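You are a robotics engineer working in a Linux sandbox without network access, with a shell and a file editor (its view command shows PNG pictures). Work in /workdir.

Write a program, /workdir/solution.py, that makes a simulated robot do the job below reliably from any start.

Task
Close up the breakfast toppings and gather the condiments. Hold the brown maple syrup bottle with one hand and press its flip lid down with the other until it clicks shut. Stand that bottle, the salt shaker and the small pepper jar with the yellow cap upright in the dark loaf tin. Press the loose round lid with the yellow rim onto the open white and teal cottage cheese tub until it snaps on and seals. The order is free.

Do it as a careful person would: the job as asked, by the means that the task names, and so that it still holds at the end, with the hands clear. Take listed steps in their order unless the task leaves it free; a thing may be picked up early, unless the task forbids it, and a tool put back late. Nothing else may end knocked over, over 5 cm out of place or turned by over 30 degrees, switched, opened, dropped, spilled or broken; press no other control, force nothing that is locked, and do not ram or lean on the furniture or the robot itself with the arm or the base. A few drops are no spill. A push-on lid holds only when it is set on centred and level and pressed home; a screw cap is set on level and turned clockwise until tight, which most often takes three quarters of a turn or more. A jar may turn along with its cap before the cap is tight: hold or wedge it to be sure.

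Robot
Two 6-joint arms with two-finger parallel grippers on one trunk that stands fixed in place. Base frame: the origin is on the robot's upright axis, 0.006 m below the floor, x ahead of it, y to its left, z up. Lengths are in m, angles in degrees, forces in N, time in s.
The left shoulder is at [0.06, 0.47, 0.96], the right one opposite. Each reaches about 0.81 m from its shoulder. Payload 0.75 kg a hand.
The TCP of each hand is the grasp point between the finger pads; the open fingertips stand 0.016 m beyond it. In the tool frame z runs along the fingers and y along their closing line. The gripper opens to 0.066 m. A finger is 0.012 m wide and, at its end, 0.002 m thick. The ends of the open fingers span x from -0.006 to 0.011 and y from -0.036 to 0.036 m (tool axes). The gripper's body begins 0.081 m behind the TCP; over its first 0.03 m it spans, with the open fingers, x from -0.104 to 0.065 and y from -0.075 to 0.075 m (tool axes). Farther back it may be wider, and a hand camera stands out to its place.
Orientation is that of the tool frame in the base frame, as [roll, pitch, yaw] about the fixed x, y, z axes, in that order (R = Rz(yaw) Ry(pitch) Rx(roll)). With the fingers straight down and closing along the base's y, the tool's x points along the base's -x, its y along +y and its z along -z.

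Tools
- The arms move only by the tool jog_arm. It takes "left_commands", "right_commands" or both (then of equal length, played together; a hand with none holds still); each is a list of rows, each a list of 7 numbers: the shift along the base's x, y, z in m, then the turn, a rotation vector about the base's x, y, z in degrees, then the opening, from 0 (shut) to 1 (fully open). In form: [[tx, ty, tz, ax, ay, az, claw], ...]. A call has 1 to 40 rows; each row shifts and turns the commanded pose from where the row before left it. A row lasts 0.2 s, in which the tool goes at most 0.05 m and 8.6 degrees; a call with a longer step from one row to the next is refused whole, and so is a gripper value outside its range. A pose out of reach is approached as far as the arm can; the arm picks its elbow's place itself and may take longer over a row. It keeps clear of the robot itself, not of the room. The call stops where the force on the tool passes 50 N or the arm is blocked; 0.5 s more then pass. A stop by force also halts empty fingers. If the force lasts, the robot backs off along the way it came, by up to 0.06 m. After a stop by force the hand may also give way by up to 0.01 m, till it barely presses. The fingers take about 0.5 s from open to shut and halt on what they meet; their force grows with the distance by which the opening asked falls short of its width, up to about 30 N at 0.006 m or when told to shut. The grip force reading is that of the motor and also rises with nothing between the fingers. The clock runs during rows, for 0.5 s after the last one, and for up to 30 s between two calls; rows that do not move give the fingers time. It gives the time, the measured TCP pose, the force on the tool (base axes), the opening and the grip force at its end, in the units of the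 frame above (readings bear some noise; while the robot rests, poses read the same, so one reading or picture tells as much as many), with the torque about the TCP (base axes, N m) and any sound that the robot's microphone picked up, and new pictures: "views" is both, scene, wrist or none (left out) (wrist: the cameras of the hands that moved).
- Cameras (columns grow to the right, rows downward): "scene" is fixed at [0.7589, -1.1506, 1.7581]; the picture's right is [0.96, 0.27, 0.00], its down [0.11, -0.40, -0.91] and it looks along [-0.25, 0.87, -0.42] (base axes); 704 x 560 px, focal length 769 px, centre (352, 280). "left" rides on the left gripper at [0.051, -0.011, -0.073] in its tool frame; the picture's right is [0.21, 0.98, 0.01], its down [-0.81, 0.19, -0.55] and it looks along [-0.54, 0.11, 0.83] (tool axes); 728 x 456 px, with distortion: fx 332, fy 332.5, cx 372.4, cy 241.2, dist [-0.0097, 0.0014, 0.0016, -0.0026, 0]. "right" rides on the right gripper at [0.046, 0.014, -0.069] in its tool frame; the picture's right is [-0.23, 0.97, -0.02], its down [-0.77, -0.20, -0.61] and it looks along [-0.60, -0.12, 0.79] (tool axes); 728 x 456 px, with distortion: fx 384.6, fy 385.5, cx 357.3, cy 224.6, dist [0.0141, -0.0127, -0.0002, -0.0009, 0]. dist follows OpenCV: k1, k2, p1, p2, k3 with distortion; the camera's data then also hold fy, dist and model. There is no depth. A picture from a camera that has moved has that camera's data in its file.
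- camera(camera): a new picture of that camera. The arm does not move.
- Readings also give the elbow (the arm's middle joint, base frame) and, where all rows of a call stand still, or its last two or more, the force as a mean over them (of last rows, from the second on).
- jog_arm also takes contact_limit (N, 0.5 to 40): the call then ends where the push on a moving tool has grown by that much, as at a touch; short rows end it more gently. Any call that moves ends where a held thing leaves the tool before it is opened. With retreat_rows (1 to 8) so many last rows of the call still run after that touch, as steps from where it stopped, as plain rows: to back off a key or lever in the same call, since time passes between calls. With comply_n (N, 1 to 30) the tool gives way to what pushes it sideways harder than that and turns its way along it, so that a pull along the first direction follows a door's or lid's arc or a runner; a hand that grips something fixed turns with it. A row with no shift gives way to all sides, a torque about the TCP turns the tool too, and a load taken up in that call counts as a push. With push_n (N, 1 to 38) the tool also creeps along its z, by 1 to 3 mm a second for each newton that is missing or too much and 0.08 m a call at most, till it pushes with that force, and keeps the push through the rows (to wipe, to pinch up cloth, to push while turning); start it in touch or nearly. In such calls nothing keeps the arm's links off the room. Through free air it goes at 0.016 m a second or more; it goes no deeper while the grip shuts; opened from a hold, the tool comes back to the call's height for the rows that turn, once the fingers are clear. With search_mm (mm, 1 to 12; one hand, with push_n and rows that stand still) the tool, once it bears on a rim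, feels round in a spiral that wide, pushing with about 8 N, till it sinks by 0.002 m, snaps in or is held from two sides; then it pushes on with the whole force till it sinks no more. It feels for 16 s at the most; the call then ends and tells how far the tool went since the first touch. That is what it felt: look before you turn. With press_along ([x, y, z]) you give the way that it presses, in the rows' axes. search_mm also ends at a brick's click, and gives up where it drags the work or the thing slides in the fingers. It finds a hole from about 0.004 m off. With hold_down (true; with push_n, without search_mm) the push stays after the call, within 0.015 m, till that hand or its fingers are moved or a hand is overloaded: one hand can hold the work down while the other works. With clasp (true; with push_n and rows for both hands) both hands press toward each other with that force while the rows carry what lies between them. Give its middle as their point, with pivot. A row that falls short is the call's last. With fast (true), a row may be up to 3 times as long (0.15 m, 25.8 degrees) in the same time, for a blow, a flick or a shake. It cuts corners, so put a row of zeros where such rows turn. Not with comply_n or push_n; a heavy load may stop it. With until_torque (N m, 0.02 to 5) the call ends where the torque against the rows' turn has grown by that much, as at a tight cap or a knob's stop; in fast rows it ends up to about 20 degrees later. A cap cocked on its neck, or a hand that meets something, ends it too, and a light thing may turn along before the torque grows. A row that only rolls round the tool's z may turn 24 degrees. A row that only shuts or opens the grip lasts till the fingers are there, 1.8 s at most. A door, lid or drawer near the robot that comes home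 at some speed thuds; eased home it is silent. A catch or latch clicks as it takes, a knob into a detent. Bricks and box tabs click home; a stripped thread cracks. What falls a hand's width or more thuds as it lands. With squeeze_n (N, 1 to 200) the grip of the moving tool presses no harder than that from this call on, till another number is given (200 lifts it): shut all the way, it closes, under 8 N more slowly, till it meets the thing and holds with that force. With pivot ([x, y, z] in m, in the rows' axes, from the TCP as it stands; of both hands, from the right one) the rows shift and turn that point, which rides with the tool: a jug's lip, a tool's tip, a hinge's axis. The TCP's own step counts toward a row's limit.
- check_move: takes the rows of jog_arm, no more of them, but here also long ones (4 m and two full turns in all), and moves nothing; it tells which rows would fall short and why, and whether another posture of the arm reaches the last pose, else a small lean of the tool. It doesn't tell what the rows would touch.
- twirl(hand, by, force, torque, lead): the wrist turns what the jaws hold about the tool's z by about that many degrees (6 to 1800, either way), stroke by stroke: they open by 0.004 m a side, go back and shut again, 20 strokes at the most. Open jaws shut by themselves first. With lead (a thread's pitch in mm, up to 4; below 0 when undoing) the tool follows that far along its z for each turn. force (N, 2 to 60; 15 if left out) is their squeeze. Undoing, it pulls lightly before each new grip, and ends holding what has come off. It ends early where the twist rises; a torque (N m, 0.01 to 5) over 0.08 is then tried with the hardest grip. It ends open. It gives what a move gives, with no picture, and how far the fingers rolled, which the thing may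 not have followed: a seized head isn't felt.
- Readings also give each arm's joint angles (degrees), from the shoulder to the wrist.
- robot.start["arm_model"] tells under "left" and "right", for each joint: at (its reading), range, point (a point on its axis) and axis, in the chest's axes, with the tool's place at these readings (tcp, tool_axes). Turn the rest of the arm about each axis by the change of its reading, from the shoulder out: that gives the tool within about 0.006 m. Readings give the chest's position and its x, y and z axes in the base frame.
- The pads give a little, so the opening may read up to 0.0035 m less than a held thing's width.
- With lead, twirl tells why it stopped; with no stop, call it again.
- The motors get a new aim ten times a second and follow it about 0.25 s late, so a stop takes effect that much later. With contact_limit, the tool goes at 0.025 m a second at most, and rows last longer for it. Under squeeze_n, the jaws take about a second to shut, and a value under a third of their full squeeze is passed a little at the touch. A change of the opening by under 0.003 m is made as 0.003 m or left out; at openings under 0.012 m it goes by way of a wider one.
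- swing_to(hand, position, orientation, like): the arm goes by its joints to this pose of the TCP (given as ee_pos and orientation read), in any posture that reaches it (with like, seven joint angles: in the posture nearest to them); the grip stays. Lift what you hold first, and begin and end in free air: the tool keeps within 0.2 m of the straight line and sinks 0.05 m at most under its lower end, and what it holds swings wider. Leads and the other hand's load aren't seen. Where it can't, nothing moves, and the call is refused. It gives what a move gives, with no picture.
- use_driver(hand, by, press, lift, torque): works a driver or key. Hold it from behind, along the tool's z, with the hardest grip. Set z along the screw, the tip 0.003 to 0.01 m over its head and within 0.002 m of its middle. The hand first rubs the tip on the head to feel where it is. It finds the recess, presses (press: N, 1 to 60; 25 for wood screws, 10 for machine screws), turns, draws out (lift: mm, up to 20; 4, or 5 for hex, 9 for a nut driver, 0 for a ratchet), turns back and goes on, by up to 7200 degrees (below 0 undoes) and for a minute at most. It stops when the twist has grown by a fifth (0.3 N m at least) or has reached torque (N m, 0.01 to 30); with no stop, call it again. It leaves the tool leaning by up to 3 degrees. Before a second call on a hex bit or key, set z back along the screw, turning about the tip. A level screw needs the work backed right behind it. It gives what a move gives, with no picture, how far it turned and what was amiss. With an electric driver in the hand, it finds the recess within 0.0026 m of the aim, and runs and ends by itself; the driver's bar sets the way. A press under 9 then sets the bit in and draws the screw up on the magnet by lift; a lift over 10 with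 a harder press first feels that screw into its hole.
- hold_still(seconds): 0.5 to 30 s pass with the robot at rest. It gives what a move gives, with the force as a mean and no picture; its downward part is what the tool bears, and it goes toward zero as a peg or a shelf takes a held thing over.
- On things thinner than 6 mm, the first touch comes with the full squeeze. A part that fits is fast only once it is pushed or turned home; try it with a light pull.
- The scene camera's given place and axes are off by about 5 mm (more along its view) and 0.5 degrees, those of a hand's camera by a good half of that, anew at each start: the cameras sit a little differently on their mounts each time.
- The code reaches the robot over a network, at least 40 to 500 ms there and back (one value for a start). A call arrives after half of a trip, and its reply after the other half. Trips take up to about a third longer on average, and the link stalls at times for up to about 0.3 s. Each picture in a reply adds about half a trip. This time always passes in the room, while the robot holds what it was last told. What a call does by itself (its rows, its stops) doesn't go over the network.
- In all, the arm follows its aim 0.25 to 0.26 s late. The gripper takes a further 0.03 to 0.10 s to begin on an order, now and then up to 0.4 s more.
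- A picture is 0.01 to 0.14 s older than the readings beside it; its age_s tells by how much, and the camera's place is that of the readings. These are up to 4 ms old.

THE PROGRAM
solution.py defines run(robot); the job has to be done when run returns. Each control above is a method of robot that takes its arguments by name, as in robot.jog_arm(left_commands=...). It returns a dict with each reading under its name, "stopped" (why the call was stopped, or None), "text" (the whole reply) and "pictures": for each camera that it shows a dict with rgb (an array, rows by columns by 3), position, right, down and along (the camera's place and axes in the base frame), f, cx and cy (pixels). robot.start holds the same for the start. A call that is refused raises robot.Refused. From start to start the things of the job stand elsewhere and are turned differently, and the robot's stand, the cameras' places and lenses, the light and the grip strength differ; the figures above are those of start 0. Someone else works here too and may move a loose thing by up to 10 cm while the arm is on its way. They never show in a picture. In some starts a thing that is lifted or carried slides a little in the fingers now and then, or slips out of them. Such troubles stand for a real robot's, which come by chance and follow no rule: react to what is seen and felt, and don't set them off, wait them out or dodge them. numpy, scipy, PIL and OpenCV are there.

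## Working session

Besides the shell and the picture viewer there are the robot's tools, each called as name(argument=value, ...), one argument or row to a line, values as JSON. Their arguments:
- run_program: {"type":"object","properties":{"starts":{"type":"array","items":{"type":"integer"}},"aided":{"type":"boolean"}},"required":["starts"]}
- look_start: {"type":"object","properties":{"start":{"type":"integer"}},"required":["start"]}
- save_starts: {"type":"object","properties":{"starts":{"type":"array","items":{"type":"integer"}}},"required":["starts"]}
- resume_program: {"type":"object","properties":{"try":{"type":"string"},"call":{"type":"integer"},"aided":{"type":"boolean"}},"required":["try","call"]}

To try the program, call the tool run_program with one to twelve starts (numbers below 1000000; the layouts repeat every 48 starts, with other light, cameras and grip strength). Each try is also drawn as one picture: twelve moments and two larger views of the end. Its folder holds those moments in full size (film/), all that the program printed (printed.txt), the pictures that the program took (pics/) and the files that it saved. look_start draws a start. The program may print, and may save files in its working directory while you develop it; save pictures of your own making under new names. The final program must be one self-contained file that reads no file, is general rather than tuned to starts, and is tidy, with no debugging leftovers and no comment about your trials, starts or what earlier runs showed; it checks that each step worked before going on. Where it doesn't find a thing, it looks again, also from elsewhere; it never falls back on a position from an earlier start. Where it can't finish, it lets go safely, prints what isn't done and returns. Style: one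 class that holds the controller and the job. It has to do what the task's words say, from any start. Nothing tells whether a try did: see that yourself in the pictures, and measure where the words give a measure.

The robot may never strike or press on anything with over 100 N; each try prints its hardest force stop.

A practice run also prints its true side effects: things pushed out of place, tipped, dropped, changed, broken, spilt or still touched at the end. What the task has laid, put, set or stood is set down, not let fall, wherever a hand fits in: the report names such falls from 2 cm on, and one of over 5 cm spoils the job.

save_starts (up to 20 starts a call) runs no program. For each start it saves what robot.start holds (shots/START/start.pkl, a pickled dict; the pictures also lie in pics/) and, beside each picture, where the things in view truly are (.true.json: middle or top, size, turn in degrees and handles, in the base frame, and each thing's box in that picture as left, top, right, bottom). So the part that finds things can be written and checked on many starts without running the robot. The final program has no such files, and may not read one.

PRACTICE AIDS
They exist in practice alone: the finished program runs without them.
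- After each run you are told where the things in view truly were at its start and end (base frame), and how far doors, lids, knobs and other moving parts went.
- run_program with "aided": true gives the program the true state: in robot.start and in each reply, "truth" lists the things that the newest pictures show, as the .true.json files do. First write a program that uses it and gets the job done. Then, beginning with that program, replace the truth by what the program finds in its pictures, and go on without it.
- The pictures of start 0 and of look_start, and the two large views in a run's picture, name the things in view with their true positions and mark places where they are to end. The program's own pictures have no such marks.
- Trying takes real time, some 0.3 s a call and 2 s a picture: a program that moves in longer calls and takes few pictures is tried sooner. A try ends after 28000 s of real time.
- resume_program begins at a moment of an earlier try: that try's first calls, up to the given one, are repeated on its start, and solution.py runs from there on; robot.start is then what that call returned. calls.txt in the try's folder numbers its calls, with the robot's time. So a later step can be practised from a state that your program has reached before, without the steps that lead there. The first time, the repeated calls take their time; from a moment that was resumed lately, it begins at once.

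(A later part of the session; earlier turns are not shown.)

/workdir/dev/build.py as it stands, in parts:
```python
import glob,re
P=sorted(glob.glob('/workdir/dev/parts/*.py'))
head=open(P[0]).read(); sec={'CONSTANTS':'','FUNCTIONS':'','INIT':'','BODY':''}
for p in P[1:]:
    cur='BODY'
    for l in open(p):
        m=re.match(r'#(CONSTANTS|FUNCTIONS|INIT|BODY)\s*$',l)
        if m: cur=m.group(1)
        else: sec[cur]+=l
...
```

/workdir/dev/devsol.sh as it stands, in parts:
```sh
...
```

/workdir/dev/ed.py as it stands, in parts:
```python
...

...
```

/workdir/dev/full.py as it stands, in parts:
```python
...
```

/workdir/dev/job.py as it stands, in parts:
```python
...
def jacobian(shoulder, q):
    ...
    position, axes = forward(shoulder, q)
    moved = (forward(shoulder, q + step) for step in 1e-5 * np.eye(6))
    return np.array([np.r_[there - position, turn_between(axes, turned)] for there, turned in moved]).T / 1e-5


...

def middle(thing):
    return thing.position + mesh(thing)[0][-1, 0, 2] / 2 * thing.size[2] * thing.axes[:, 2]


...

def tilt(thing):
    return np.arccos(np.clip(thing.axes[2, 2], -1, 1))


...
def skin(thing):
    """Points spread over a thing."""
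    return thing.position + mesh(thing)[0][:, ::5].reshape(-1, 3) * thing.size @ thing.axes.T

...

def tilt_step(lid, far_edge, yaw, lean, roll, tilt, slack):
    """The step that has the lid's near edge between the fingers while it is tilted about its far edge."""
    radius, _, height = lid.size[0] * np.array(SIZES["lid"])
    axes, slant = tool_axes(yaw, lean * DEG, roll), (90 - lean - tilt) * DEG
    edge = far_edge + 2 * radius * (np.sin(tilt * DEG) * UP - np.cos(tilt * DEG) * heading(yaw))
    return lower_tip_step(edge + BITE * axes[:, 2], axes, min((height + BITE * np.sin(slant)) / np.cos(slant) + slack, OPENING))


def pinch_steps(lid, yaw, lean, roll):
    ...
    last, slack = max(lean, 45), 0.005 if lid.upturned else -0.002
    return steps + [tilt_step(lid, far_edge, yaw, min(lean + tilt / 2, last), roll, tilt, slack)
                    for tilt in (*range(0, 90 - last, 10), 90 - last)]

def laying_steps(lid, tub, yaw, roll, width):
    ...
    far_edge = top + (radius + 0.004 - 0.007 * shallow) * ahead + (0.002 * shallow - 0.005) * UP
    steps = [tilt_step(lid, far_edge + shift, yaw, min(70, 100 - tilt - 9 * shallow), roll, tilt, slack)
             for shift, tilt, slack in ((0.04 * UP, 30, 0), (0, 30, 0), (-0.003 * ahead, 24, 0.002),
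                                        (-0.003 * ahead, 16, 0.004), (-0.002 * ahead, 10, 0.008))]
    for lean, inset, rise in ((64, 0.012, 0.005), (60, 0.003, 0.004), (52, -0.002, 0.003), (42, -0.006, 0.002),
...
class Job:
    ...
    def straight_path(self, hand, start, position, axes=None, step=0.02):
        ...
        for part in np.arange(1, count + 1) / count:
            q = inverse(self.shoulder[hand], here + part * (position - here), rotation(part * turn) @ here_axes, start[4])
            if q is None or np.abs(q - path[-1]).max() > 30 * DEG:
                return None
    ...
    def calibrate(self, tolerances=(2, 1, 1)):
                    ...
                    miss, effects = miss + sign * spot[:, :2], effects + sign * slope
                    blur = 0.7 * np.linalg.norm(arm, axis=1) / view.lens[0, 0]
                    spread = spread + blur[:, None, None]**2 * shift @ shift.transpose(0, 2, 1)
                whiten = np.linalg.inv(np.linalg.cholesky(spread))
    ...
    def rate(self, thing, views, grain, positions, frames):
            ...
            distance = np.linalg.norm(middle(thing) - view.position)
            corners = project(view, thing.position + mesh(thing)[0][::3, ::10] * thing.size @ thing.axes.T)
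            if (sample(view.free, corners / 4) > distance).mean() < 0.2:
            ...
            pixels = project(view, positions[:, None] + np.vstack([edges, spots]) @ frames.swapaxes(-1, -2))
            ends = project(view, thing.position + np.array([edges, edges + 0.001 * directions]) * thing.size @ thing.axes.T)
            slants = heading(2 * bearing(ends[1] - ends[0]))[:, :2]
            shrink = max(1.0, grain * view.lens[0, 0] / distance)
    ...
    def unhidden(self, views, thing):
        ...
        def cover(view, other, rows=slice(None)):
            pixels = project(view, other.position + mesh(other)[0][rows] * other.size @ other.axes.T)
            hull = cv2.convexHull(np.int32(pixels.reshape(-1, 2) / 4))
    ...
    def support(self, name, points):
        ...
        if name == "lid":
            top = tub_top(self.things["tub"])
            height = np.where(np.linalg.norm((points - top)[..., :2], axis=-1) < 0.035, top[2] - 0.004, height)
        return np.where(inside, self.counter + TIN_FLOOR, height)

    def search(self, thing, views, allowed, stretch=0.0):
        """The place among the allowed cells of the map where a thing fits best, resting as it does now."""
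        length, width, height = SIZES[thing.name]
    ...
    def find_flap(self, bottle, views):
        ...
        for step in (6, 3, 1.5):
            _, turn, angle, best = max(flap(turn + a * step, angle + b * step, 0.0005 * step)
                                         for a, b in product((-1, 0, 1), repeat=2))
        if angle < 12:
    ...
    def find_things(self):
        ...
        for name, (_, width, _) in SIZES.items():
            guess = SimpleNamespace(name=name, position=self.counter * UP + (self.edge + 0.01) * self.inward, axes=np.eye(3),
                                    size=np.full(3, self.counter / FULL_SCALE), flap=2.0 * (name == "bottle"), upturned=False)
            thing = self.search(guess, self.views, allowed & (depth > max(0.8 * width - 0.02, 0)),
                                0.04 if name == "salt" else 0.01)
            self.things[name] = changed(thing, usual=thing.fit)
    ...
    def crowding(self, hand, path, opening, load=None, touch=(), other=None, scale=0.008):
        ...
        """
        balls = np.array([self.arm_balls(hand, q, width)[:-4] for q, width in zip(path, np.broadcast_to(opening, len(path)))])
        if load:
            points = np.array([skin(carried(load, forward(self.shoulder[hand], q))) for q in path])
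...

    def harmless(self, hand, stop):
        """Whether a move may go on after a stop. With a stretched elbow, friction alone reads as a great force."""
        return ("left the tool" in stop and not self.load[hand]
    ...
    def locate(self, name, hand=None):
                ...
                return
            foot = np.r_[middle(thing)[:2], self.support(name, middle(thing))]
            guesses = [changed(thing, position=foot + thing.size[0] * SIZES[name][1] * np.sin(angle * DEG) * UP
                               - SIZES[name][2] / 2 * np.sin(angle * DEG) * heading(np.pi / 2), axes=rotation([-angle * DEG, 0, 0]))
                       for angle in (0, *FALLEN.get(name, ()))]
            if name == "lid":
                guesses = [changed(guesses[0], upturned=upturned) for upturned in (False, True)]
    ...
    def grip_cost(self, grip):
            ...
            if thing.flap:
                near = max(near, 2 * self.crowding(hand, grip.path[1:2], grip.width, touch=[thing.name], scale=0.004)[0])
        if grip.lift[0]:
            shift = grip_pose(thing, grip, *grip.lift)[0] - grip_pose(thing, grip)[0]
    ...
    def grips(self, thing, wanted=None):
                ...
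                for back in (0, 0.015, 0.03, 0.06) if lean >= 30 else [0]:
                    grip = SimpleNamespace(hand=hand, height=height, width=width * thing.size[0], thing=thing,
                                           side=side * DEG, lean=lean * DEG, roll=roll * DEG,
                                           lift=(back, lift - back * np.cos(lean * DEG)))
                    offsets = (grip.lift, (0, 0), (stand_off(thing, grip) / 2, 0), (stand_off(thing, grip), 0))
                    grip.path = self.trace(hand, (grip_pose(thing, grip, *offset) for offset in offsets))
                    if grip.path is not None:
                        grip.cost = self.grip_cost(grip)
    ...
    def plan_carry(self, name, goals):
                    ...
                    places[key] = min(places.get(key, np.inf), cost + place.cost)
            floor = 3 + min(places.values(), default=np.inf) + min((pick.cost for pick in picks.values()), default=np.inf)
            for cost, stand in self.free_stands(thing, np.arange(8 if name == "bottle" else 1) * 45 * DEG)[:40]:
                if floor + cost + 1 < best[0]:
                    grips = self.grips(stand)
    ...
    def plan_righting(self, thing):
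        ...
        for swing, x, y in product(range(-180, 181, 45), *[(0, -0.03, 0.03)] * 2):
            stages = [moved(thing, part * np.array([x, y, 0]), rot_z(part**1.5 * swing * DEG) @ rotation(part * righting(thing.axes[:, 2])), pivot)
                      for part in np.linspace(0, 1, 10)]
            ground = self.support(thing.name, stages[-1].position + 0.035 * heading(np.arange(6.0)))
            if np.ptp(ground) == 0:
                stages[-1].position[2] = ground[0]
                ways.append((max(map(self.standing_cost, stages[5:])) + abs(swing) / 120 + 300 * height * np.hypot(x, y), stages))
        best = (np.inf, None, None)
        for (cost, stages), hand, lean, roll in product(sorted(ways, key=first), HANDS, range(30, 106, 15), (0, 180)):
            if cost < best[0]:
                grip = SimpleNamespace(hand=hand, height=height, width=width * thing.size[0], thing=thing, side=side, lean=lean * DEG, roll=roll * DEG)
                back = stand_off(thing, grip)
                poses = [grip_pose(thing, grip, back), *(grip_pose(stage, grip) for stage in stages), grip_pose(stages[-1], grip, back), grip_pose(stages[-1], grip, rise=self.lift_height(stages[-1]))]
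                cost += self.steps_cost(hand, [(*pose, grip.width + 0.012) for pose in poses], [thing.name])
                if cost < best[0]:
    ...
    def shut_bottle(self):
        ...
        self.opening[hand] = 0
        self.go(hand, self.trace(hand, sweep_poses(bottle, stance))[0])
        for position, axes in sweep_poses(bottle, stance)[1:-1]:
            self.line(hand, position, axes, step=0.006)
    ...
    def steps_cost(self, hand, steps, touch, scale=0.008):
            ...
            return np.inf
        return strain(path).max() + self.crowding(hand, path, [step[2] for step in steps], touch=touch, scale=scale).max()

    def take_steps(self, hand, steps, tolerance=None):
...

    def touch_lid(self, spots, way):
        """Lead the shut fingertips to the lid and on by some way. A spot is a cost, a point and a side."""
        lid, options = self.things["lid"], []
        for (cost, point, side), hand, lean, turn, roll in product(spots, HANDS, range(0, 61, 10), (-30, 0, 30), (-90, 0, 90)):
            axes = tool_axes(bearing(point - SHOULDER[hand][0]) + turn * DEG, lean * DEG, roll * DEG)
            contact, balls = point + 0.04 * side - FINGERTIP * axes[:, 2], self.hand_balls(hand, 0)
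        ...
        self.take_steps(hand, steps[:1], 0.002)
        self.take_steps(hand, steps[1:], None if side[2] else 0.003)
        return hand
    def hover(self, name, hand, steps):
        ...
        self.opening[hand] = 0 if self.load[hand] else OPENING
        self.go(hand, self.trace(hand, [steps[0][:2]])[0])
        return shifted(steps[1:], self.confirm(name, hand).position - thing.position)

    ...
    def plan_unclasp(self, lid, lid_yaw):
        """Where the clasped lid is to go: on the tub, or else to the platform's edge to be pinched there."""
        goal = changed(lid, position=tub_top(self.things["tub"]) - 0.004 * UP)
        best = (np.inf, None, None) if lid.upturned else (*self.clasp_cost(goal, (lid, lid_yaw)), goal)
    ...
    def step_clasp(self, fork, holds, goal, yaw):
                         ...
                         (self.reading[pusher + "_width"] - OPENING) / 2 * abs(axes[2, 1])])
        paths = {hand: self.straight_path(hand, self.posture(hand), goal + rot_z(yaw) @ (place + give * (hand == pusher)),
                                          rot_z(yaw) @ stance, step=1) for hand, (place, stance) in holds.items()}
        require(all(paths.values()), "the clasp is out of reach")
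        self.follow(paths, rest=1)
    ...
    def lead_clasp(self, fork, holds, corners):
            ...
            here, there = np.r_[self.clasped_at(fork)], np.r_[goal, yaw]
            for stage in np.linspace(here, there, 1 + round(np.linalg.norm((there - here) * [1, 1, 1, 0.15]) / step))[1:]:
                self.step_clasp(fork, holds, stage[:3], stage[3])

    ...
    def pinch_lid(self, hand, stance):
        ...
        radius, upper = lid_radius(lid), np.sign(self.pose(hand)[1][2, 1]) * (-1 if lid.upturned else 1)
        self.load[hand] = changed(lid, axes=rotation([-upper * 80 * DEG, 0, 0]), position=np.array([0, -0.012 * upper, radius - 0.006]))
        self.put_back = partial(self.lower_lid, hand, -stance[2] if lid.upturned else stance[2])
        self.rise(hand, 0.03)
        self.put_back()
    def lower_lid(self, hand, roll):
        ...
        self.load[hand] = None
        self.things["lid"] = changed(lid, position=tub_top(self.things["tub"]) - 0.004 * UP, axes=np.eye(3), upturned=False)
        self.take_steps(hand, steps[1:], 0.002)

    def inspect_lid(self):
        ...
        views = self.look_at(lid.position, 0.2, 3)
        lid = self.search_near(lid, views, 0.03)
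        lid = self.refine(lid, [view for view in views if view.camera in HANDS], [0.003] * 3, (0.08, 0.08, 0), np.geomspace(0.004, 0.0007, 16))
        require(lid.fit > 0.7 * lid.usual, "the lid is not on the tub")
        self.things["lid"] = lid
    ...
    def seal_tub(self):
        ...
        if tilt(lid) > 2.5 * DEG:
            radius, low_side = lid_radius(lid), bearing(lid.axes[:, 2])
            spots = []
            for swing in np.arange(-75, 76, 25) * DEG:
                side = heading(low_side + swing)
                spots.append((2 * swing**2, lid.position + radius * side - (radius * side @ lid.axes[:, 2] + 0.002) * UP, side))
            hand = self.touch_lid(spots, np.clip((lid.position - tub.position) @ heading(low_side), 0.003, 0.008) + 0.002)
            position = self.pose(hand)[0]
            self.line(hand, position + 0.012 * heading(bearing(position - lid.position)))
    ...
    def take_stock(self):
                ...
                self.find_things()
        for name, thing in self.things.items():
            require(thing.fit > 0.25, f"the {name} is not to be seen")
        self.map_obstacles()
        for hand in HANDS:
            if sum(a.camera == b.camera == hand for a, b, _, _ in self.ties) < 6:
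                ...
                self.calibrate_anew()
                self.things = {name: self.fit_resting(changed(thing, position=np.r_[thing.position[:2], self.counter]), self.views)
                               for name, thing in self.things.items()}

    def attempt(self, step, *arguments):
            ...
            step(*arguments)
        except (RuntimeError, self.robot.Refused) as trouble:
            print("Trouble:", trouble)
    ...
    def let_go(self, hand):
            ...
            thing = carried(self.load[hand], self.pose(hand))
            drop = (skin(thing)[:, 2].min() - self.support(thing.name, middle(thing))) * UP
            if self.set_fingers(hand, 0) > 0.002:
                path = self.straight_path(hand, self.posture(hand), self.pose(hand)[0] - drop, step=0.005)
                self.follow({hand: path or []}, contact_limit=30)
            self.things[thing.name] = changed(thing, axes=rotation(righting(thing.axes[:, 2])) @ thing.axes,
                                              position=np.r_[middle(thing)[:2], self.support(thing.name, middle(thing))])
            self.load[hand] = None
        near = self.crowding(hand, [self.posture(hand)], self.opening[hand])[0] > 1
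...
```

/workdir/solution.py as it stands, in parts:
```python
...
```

```bash
cd /workdir/dev && rm -rf parts_bak7 && cp -r parts parts_bak7 && cat > /tmp/e.py <<'EOF'
from ed import *
sub('10_motion',[("""            q = inverse(self.shoulder[hand], here + part * (position - here), rotation(part * turn) @ here_axes, start[4])
""","""            pose = here + part * (position - here), rotation(part * turn) @ here_axes
            q = inverse(self.shoulder[hand], *pose, start[4])
""")])
sub('20_calib',[("""                    blur = 0.7 * np.linalg.norm(arm, axis=1) / view.lens[0, 0]
                    spread = spread + blur[:, None, None]**2""","""                    scatter = 0.7 * np.linalg.norm(arm, axis=1) / view.lens[0, 0]
                    spread = spread + scatter[:, None, None]**2""")])
sub('00_head',[("""    moved = (forward(shoulder, q + step) for step in 1e-5 * np.eye(6))
    return np.array([np.r_[there - position, turn_between(axes, turned)] for there, turned in moved]).T / 1e-5""",
"""    poses = (forward(shoulder, q + step) for step in 1e-5 * np.eye(6))
    return np.array([np.r_[there - position, turn_between(axes, turned)] for there, turned in poses]).T / 1e-5""")])
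sub('40_things',[("""            ends = project(view, thing.position + np.array([edges, edges + 0.001 * directions]) * thing.size @ thing.axes.T)
""","""            ends = project(view, in_base(thing, np.array([edges, edges + 0.001 * directions])))
"""),
("""project(view, thing.position + mesh(thing)[0][::3, ::10] * thing.size @ thing.axes.T)""","""project(view, in_base(thing, mesh(thing)[0][::3, ::10]))"""),
("""project(view, other.position + mesh(other)[0][rows] * other.size @ other.axes.T)""","""project(view, in_base(other, mesh(other)[0][rows]))"""),
("""def middle(thing):
""",'''def in_base(thing, points):
    """Points of a thing's shape in the base frame."""
    return thing.position + points * thing.size @ thing.axes.T


def middle(thing):
'''),
("""            guess = SimpleNamespace(name=name, position=self.counter * UP + (self.edge + 0.01) * self.inward, axes=np.eye(3),
                                    size=np.full(3, self.counter / FULL_SCALE), flap=2.0 * (name == "bottle"), upturned=False)
""","""            guess = SimpleNamespace(
                name=name, position=self.counter * UP + (self.edge + 0.01) * self.inward, axes=np.eye(3),
                size=np.full(3, self.counter / FULL_SCALE), flap=2.0 * (name == "bottle"), upturned=False)
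"""),
("""0.0005 * step)
                                         for a, b in product""","""0.0005 * step)
                                       for a, b in product""")])
sub('50_plan',[("""    return thing.position + mesh(thing)[0][:, ::5].reshape(-1, 3) * thing.size @ thing.axes.T""","""    return in_base(thing, mesh(thing)[0][:, ::5].reshape(-1, 3))"""),
("""        balls = np.array([self.arm_balls(hand, q, width)[:-4] for q, width in zip(path, np.broadcast_to(opening, len(path)))])
""","""        widths = np.broadcast_to(opening, len(path))
        balls = np.array([self.arm_balls(hand, q, width)[:-4] for q, width in zip(path, widths)])
"""),
("""            foot = np.r_[middle(thing)[:2], self.support(name, middle(thing))]
            guesses = [changed(thing, position=foot + thing.size[0] * SIZES[name][1] * np.sin(angle * DEG) * UP
                               - SIZES[name][2] / 2 * np.sin(angle * DEG) * heading(np.pi / 2), axes=rotation([-angle * DEG, 0, 0]))
                       for angle in (0, *FALLEN.get(name, ()))]
""","""            foot, lying = self.ground_under(thing), np.array([0, -SIZES[name][2] / 2, thing.size[0] * SIZES[name][1]])
            guesses = [changed(thing, position=foot + np.sin(angle) * lying, axes=rotation([-angle, 0, 0]))
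                       for angle in np.array([0, *FALLEN.get(name, ())]) * DEG]
"""),
("""    def harmless(self, hand, stop):
""","""    def go_to(self, hand, position, axes):
        path = self.trace(hand, [(position, axes)])
        require(path is not None, "a pose is out of reach")
        self.go(hand, path[0])

    def harmless(self, hand, stop):
""")])
sub('40_things',[("""    def search(self, thing, views, allowed, stretch=0.0):
""","""    def ground_under(self, thing):
        return np.r_[middle(thing)[:2], self.support(thing.name, middle(thing))]

    def search(self, thing, views, allowed, stretch=0.0):
""")])
sub('60_carry',[("""                near = max(near, 2 * self.crowding(hand, grip.path[1:2], grip.width, touch=[thing.name], scale=0.004)[0])
""","""                shut = self.crowding(hand, grip.path[1:2], grip.width, touch=[thing.name], scale=0.004)[0]
                near = max(near, 2 * shut)
"""),
("""            floor = 3 + min(places.values(), default=np.inf) + min((pick.cost for pick in picks.values()), default=np.inf)
""","""            floor = 3 + min(places.values(), default=np.inf)
            floor += min((pick.cost for pick in picks.values()), default=np.inf)
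"""),
("""            stages = [moved(thing, part * np.array([x, y, 0]), rot_z(part**1.5 * swing * DEG) @ rotation(part * righting(thing.axes[:, 2])), pivot)
                      for part in np.linspace(0, 1, 10)]
""","""            stages = [moved(thing, part * np.array([x, y, 0]),
                            rot_z(part**1.5 * swing * DEG) @ rotation(part * righting(thing.axes[:, 2])), pivot)
                      for part in np.linspace(0, 1, 10)]
"""),
("""                ways.append((max(map(self.standing_cost, stages[5:])) + abs(swing) / 120 + 300 * height * np.hypot(x, y), stages))
""","""                cost = max(map(self.standing_cost, stages[5:])) + abs(swing) / 120 + 300 * height * np.hypot(x, y)
                ways.append((cost, stages))
"""),
("""                grip = SimpleNamespace(hand=hand, height=height, width=width * thing.size[0], thing=thing, side=side, lean=lean * DEG, roll=roll * DEG)
                back = stand_off(thing, grip)
                poses = [grip_pose(thing, grip, back), *(grip_pose(stage, grip) for stage in stages), grip_pose(stages[-1], grip, back), grip_pose(stages[-1], grip, rise=self.lift_height(stages[-1]))]
""","""                grip = SimpleNamespace(hand=hand, height=height, width=width * thing.size[0], thing=thing,
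                                       side=side, lean=lean * DEG, roll=roll * DEG)
                back, upright = stand_off(thing, grip), stages[-1]
                poses = [grip_pose(thing, grip, back), *(grip_pose(stage, grip) for stage in stages),
                         grip_pose(upright, grip, back), grip_pose(upright, grip, rise=self.lift_height(upright))]
""")])
sub('70_flap',[("""        self.go(hand, self.trace(hand, sweep_poses(bottle, stance))[0])
""","""        self.go_to(hand, *sweep_poses(bottle, stance)[0])
""")])
sub('80_lid',[('''def tilt_step(lid, far_edge, yaw, lean, roll, tilt, slack):
    """The step that has the lid's near edge between the fingers while it is tilted about its far edge."""
    radius, _, height = lid.size[0] * np.array(SIZES["lid"])
    axes, slant = tool_axes(yaw, lean * DEG, roll), (90 - lean - tilt) * DEG
    edge = far_edge + 2 * radius * (np.sin(tilt * DEG) * UP - np.cos(tilt * DEG) * heading(yaw))
    return lower_tip_step(edge + BITE * axes[:, 2], axes, min((height + BITE * np.sin(slant)) / np.cos(slant) + slack, OPENING))
''','''def tilt_step(lid, far_edge, yaw, lean, roll, angle, slack):
    """The step that has the lid's near edge between the fingers while it is tilted about its far edge."""
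    radius, _, height = lid.size[0] * np.array(SIZES["lid"])
    axes, slant = tool_axes(yaw, lean * DEG, roll), (90 - lean - angle) * DEG
    edge = far_edge + 2 * radius * (np.sin(angle * DEG) * UP - np.cos(angle * DEG) * heading(yaw))
    opening = (height + BITE * np.sin(slant)) / np.cos(slant) + slack
    return lower_tip_step(edge + BITE * axes[:, 2], axes, min(opening, OPENING))
'''),
("""min(lean + tilt / 2, last), roll, tilt, slack)
                    for tilt in (""","""min(lean + angle / 2, last), roll, angle, slack)
                    for angle in ("""),
("""min(70, 100 - tilt - 9 * shallow), roll, tilt, slack)
             for shift, tilt, slack in ((0.04 * UP, 30, 0), (0, 30, 0), (-0.003 * ahead, 24, 0.002),
                                        (-0.003""","""min(70, 100 - angle - 9 * shallow), roll, angle, slack)
             for shift, angle, slack in ((0.04 * UP, 30, 0), (0, 30, 0), (-0.003 * ahead, 24, 0.002),
                                         (-0.003"""),
("""        return strain(path).max() + self.crowding(hand, path, [step[2] for step in steps], touch=touch, scale=scale).max()
""","""        openings = [step[2] for step in steps]
        return strain(path).max() + self.crowding(hand, path, openings, touch=touch, scale=scale).max()
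"""),
("""        for (cost, point, side), hand, lean, turn, roll in product(spots, HANDS, range(0, 61, 10), (-30, 0, 30), (-90, 0, 90)):
""","""        stances = product(range(0, 61, 10), (-30, 0, 30), (-90, 0, 90))
        for (cost, point, side), hand, (lean, turn, roll) in product(spots, HANDS, stances):
"""),
("""    def touch_lid(self, spots, way):""","""    def touch_lid(self, spots, way, tolerance=None):"""),
("""steps[1:], None if side[2] else 0.003)""","""steps[1:], tolerance)"""),
("""        self.go(hand, self.trace(hand, [steps[0][:2]])[0])
""","""        self.go_to(hand, *steps[0][:2])
"""),
("""        paths = {hand: self.straight_path(hand, self.posture(hand), goal + rot_z(yaw) @ (place + give * (hand == pusher)),
                                          rot_z(yaw) @ stance, step=1) for hand, (place, stance) in holds.items()}
""","""        poses = {hand: (goal + rot_z(yaw) @ (place + give * (hand == pusher)), rot_z(yaw) @ stance)
                 for hand, (place, stance) in holds.items()}
        paths = {hand: self.straight_path(hand, self.posture(hand), *pose, step=1) for hand, pose in poses.items()}
"""),
("""            for stage in np.linspace(here, there, 1 + round(np.linalg.norm((there - here) * [1, 1, 1, 0.15]) / step))[1:]:
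""","""            count = round(np.linalg.norm((there - here) * [1, 1, 1, 0.15]) / step)
            for stage in np.linspace(here, there, 1 + count)[1:]:
"""),
("""        self.load[hand] = changed(lid, axes=rotation([-upper * 80 * DEG, 0, 0]), position=np.array([0, -0.012 * upper, radius - 0.006]))
""","""        self.load[hand] = changed(lid, axes=rotation([-upper * 80 * DEG, 0, 0]),
                                  position=np.array([0, -0.012 * upper, radius - 0.006]))
"""),
("""        self.things["lid"] = changed(lid, position=tub_top(self.things["tub"]) - 0.004 * UP, axes=np.eye(3), upturned=False)
""","""        self.things["lid"] = changed(lid, position=lid_seat(self.things["tub"]), axes=np.eye(3), upturned=False)
"""),
("""position=tub_top(self.things["tub"]) - 0.004 * UP)""","""position=lid_seat(self.things["tub"]))"""),
("""        lid = self.search_near(lid, views, 0.03)
        lid = self.refine(lid, [view for view in views if view.camera in HANDS], [0.003] * 3, (0.08, 0.08, 0), np.geomspace(0.004, 0.0007, 16))
""","""        lid = self.refine(self.search_near(lid, views, 0.03), [view for view in views if view.camera in HANDS],
                          [0.003] * 3, (0.08, 0.08, 0), np.geomspace(0.004, 0.0007, 16))
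"""),
("""            radius, low_side = lid_radius(lid), bearing(lid.axes[:, 2])
            spots = []
            for swing in np.arange(-75, 76, 25) * DEG:
                side = heading(low_side + swing)
                spots.append((2 * swing**2, lid.position + radius * side - (radius * side @ lid.axes[:, 2] + 0.002) * UP, side))
            hand = self.touch_lid(spots, np.clip((lid.position - tub.position) @ heading(low_side), 0.003, 0.008) + 0.002)
""","""            low_side, spots = bearing(lid.axes[:, 2]), []
            for swing in np.arange(-75, 76, 25) * DEG:
                rim = lid_radius(lid) * heading(low_side + swing)
                spots.append((2 * swing**2, lid.position + rim - (rim @ lid.axes[:, 2] + 0.002) * UP, unit(rim)))
            offset = np.clip((lid.position - tub.position) @ heading(low_side), 0.003, 0.008)
            hand = self.touch_lid(spots, offset + 0.002, tolerance=0.003)
""")])
sub('40_things',[("""def tilt(thing):
""","""def lid_seat(tub):
    return tub_top(tub) - 0.004 * UP


def tilt(thing):
"""),
("""            top = tub_top(self.things["tub"])
            height = np.where(np.linalg.norm((points - top)[..., :2], axis=-1) < 0.035, top[2] - 0.004, height)
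""","""            seat = lid_seat(self.things["tub"])
            height = np.where(np.linalg.norm((points - seat)[..., :2], axis=-1) < 0.035, seat[2], height)
""")])
sub('90_job',[("""                self.things = {name: self.fit_resting(changed(thing, position=np.r_[thing.position[:2], self.counter]), self.views)
                               for name, thing in self.things.items()}
""","""                for name, thing in self.things.items():
                    thing = changed(thing, position=np.r_[thing.position[:2], self.counter])
                    self.things[name] = self.fit_resting(thing, self.views)
"""),
("except (RuntimeError, self.robot.Refused)","except (RuntimeError, ValueError, self.robot.Refused)"),
("""            drop = (skin(thing)[:, 2].min() - self.support(thing.name, middle(thing))) * UP
""","""            ground = self.ground_under(thing)
            drop = (skin(thing)[:, 2].min() - ground[2]) * UP
"""),
("""            self.things[thing.name] = changed(thing, axes=rotation(righting(thing.axes[:, 2])) @ thing.axes,
                                              position=np.r_[middle(thing)[:2], self.support(thing.name, middle(thing))])
""","""            upright = rotation(righting(thing.axes[:, 2])) @ thing.axes
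            self.things[thing.name] = changed(thing, position=ground, axes=upright)
""")])
EOF
PYTHONPATH=.:$PYTHONPATH python /tmp/e.py && python build.py && awk 'length>120 {print FILENAME": "FNR": "$0}' job.py; python -c "import job"; grep -n "failed_grips\|touch_lid\|\.go\b\|def go" dry.py exp.py rec.py st.py | head -20; cat exp.py
```

```text
dry.py:33:    def go(s,h,goal):
dry.py:40:        try: super().go(h,goal)
exp.py:57:def go_on(robot):
from rec import *
from job import *
K={'tub':'dairy tub','lid':'tublid','bottle':'maple flavor bottle','jar':'spice jar','salt':'salt shaker','tin':'loaf tin'}
def sg(g): return f'{g.hand[0]} h{g.height} l{g.lean/DEG:.0f} r{g.roll/DEG:.0f} c{getattr(g,"cost",0):.1f} q{(g.path[1]/DEG).round()}'
def st(t): return f'{t.name} {t.position} yaw{bearing(t.axes[:,0])/DEG:.0f} tilt{np.arccos(min(1,t.axes[2,2]))/DEG:.1f} fit{t.fit:.2f}/{getattr(t,"usual",0):.2f} s{t.sight:.1f}'
N=[]; WATCH=True
class Quit(BaseException): pass
class X(Job):
    def plan_carry(s,n,goals):
        r=super().plan_carry(n,goals); log('PLAN',n,round(r[0],1),sg(r[1]),'->',sg(r[2]),r[2].thing.position); return r
    def confirm(s,n,h):
        p=s.things[n].position; r=super().confirm(n,h); log('CONFIRM',st(r),'shift',((r.position-p)*1e3).round(1)); return r
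    def notice(s,v):
        r=super().notice(v)
        for n in s.doubts if r else (): log('NOTICED',st(s.things[n]))
        return r
    def locate(s,n,*a):
        p=s.things[n].position; r=super().locate(n,*a); log('LOCATED',st(s.things[n]),'shift',((s.things[n].position-p)*1e3).round(1)); return r
    def take_stock(s):
        super().take_stock(); log('counter',s.counter,'edge',s.edge,s.inward,{h:sum(a.camera==b.camera==h for a,b,_,_ in s.ties) for h in HANDS})
        for n,t in s.things.items(): log('FOUND',st(t),t.size,((t.position-s.robot.truth[K[n]]['centre'])[:2]*1e3).round() if K[n] in s.robot.truth else '',round(t.flap/DEG))
    def plan_pinch(s,lid):
        r=super().plan_pinch(lid)
        if lid is s.things['lid']: log('PINCHPLAN',round(r[0],1),r[1],r[2] and r[2].position,r[3] and np.array(r[3])/[DEG,1,DEG])
        return r
    def plan_clasp(s,lid):
        r=super().plan_clasp(lid); log('CLASPPLAN',round(r[0],1),r[2].position-lid.position,round(r[1]/DEG)); return r
    def plan_unclasp(s,*a):
        r=super().plan_unclasp(*a); log('CLASPPLAN to',round(r[0],1),r[2].position,round(r[1]/DEG)); return r
    def step_clasp(s,lid,*a):
        super().step_clasp(lid,*a)
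        t=s.robot.truth['tublid']; c,y=s.clasped_at(lid); F=[np.array(s.reading[h+'_contact_force']) for h in HANDS]
        log('CLASPED z',round(a[1][2],3),'true',((np.array(t['centre'])-[0,0,.0045]-a[1])*1e3).round(),'tilt',t.get('tilt'),'w',s.reading[OTHER[lid]+'_width'],s.reading[OTHER[lid]+'_grasp_force'])
    def inspect_lid(s):
        r=super().inspect_lid(); log('INSPECT',st(s.things['lid']),st(s.things['tub']),'rel',((s.things['lid'].position-s.things['tub'].position)*1e3).round(1)); return r
    def check_load(s,h):
        a=s.load[h]; super().check_load(h); b=s.load[h]; t=s.robot.truth[K[a.name]]; c=carried(b,s.pose(h))
        log('LOAD',a.name,'same' if a is b else f'SLID {((b.position-a.position)*1e3).round(1)} {(turn_between(a.axes,b.axes)/DEG).round(1)} fit {b.fit:.2f}','vs true',((c.position+c.axes[:,2]*c.size[2]*SIZES[c.name][2]/2-t['centre'])*1e3).round(1),round(tilt(c)/DEG),t.get('tilt'))
    def plan_righting(s,t):
        r=super().plan_righting(t); log('RIGHTING',round(r[0],1),sg(r[1]),r[2][-1].position); return r
    def attempt(s,step,*a):
        f=getattr(step,'func',step).__name__
        if f not in('let_go','park','take_stock','set_down','lower_lid','lead_clasp','confirm','bring','ease_off'): dump(s)
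        log('STEP',f,[x for x in getattr(step,'args',a) if isinstance(x,str)])
        def w():
            try: step(*a)
            except Exception as e:
                log('TROUBLE',repr(e)); N.append(1)
                if len(N)>9 or 'no room' in str(e): raise Quit
                raise
        return super().attempt(w)
def begin(robot):
    r=Rec(robot)
    if robot.start['time_s']<1: return r,X(r),False
    j=X.__new__(X); j.robot=r; j.reading=robot.start; j.views=[]; j.ties=[]
    p=open('/workdir/dev/resume.txt').read().strip(); restore(j,p); r.L=r.L*(1+int(p.split('/s')[-1][:-4])); return r,j,True
def go_on(robot):
    r,j,resumed=begin(robot)
    if resumed:
        j.take_stock=lambda:None
        for k,v in dict(heard='',failures=[],doubts=set(),put_back=None,placed={n for n in GRIPS if n in j.things and j.in_tin(j.things[n])}).items(): vars(j).setdefault(k,v)
    try: j.do()
    except Quit: print('gave up (dev)')
    finally: dump(j); r.save()
if os.path.exists('/workdir/dev/stop_after_clasp'):
    def _c(s,*a):
        try: Job.clasp_lid(s,*a)
        finally: raise Quit
    X.clasp_lid=_c
```

```bash
cd /workdir/dev && export OMP_NUM_THREADS=1 OPENBLAS_NUM_THREADS=1 && sh devsol.sh && (timeout 500 python dry.py 0 5 13 2>&1 | tail -12 | cut -c1-220)
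```

```text
0 sl4.1@48 jl1.2@-12 bl4.8S shut0.8 bl0.2@-71 pinch2.1 slide74 pinch0.0 13s
5 sl3.1@-43 jl1.1@11 shut1.1 bl0.1@64 pinch6.3 slide72 pinch4.2 11s
13 sl0.6@-62 jl0.6@0 bl5.4S shut1.3 bl0.1@51 pinch127.8 CLASP 19s
```

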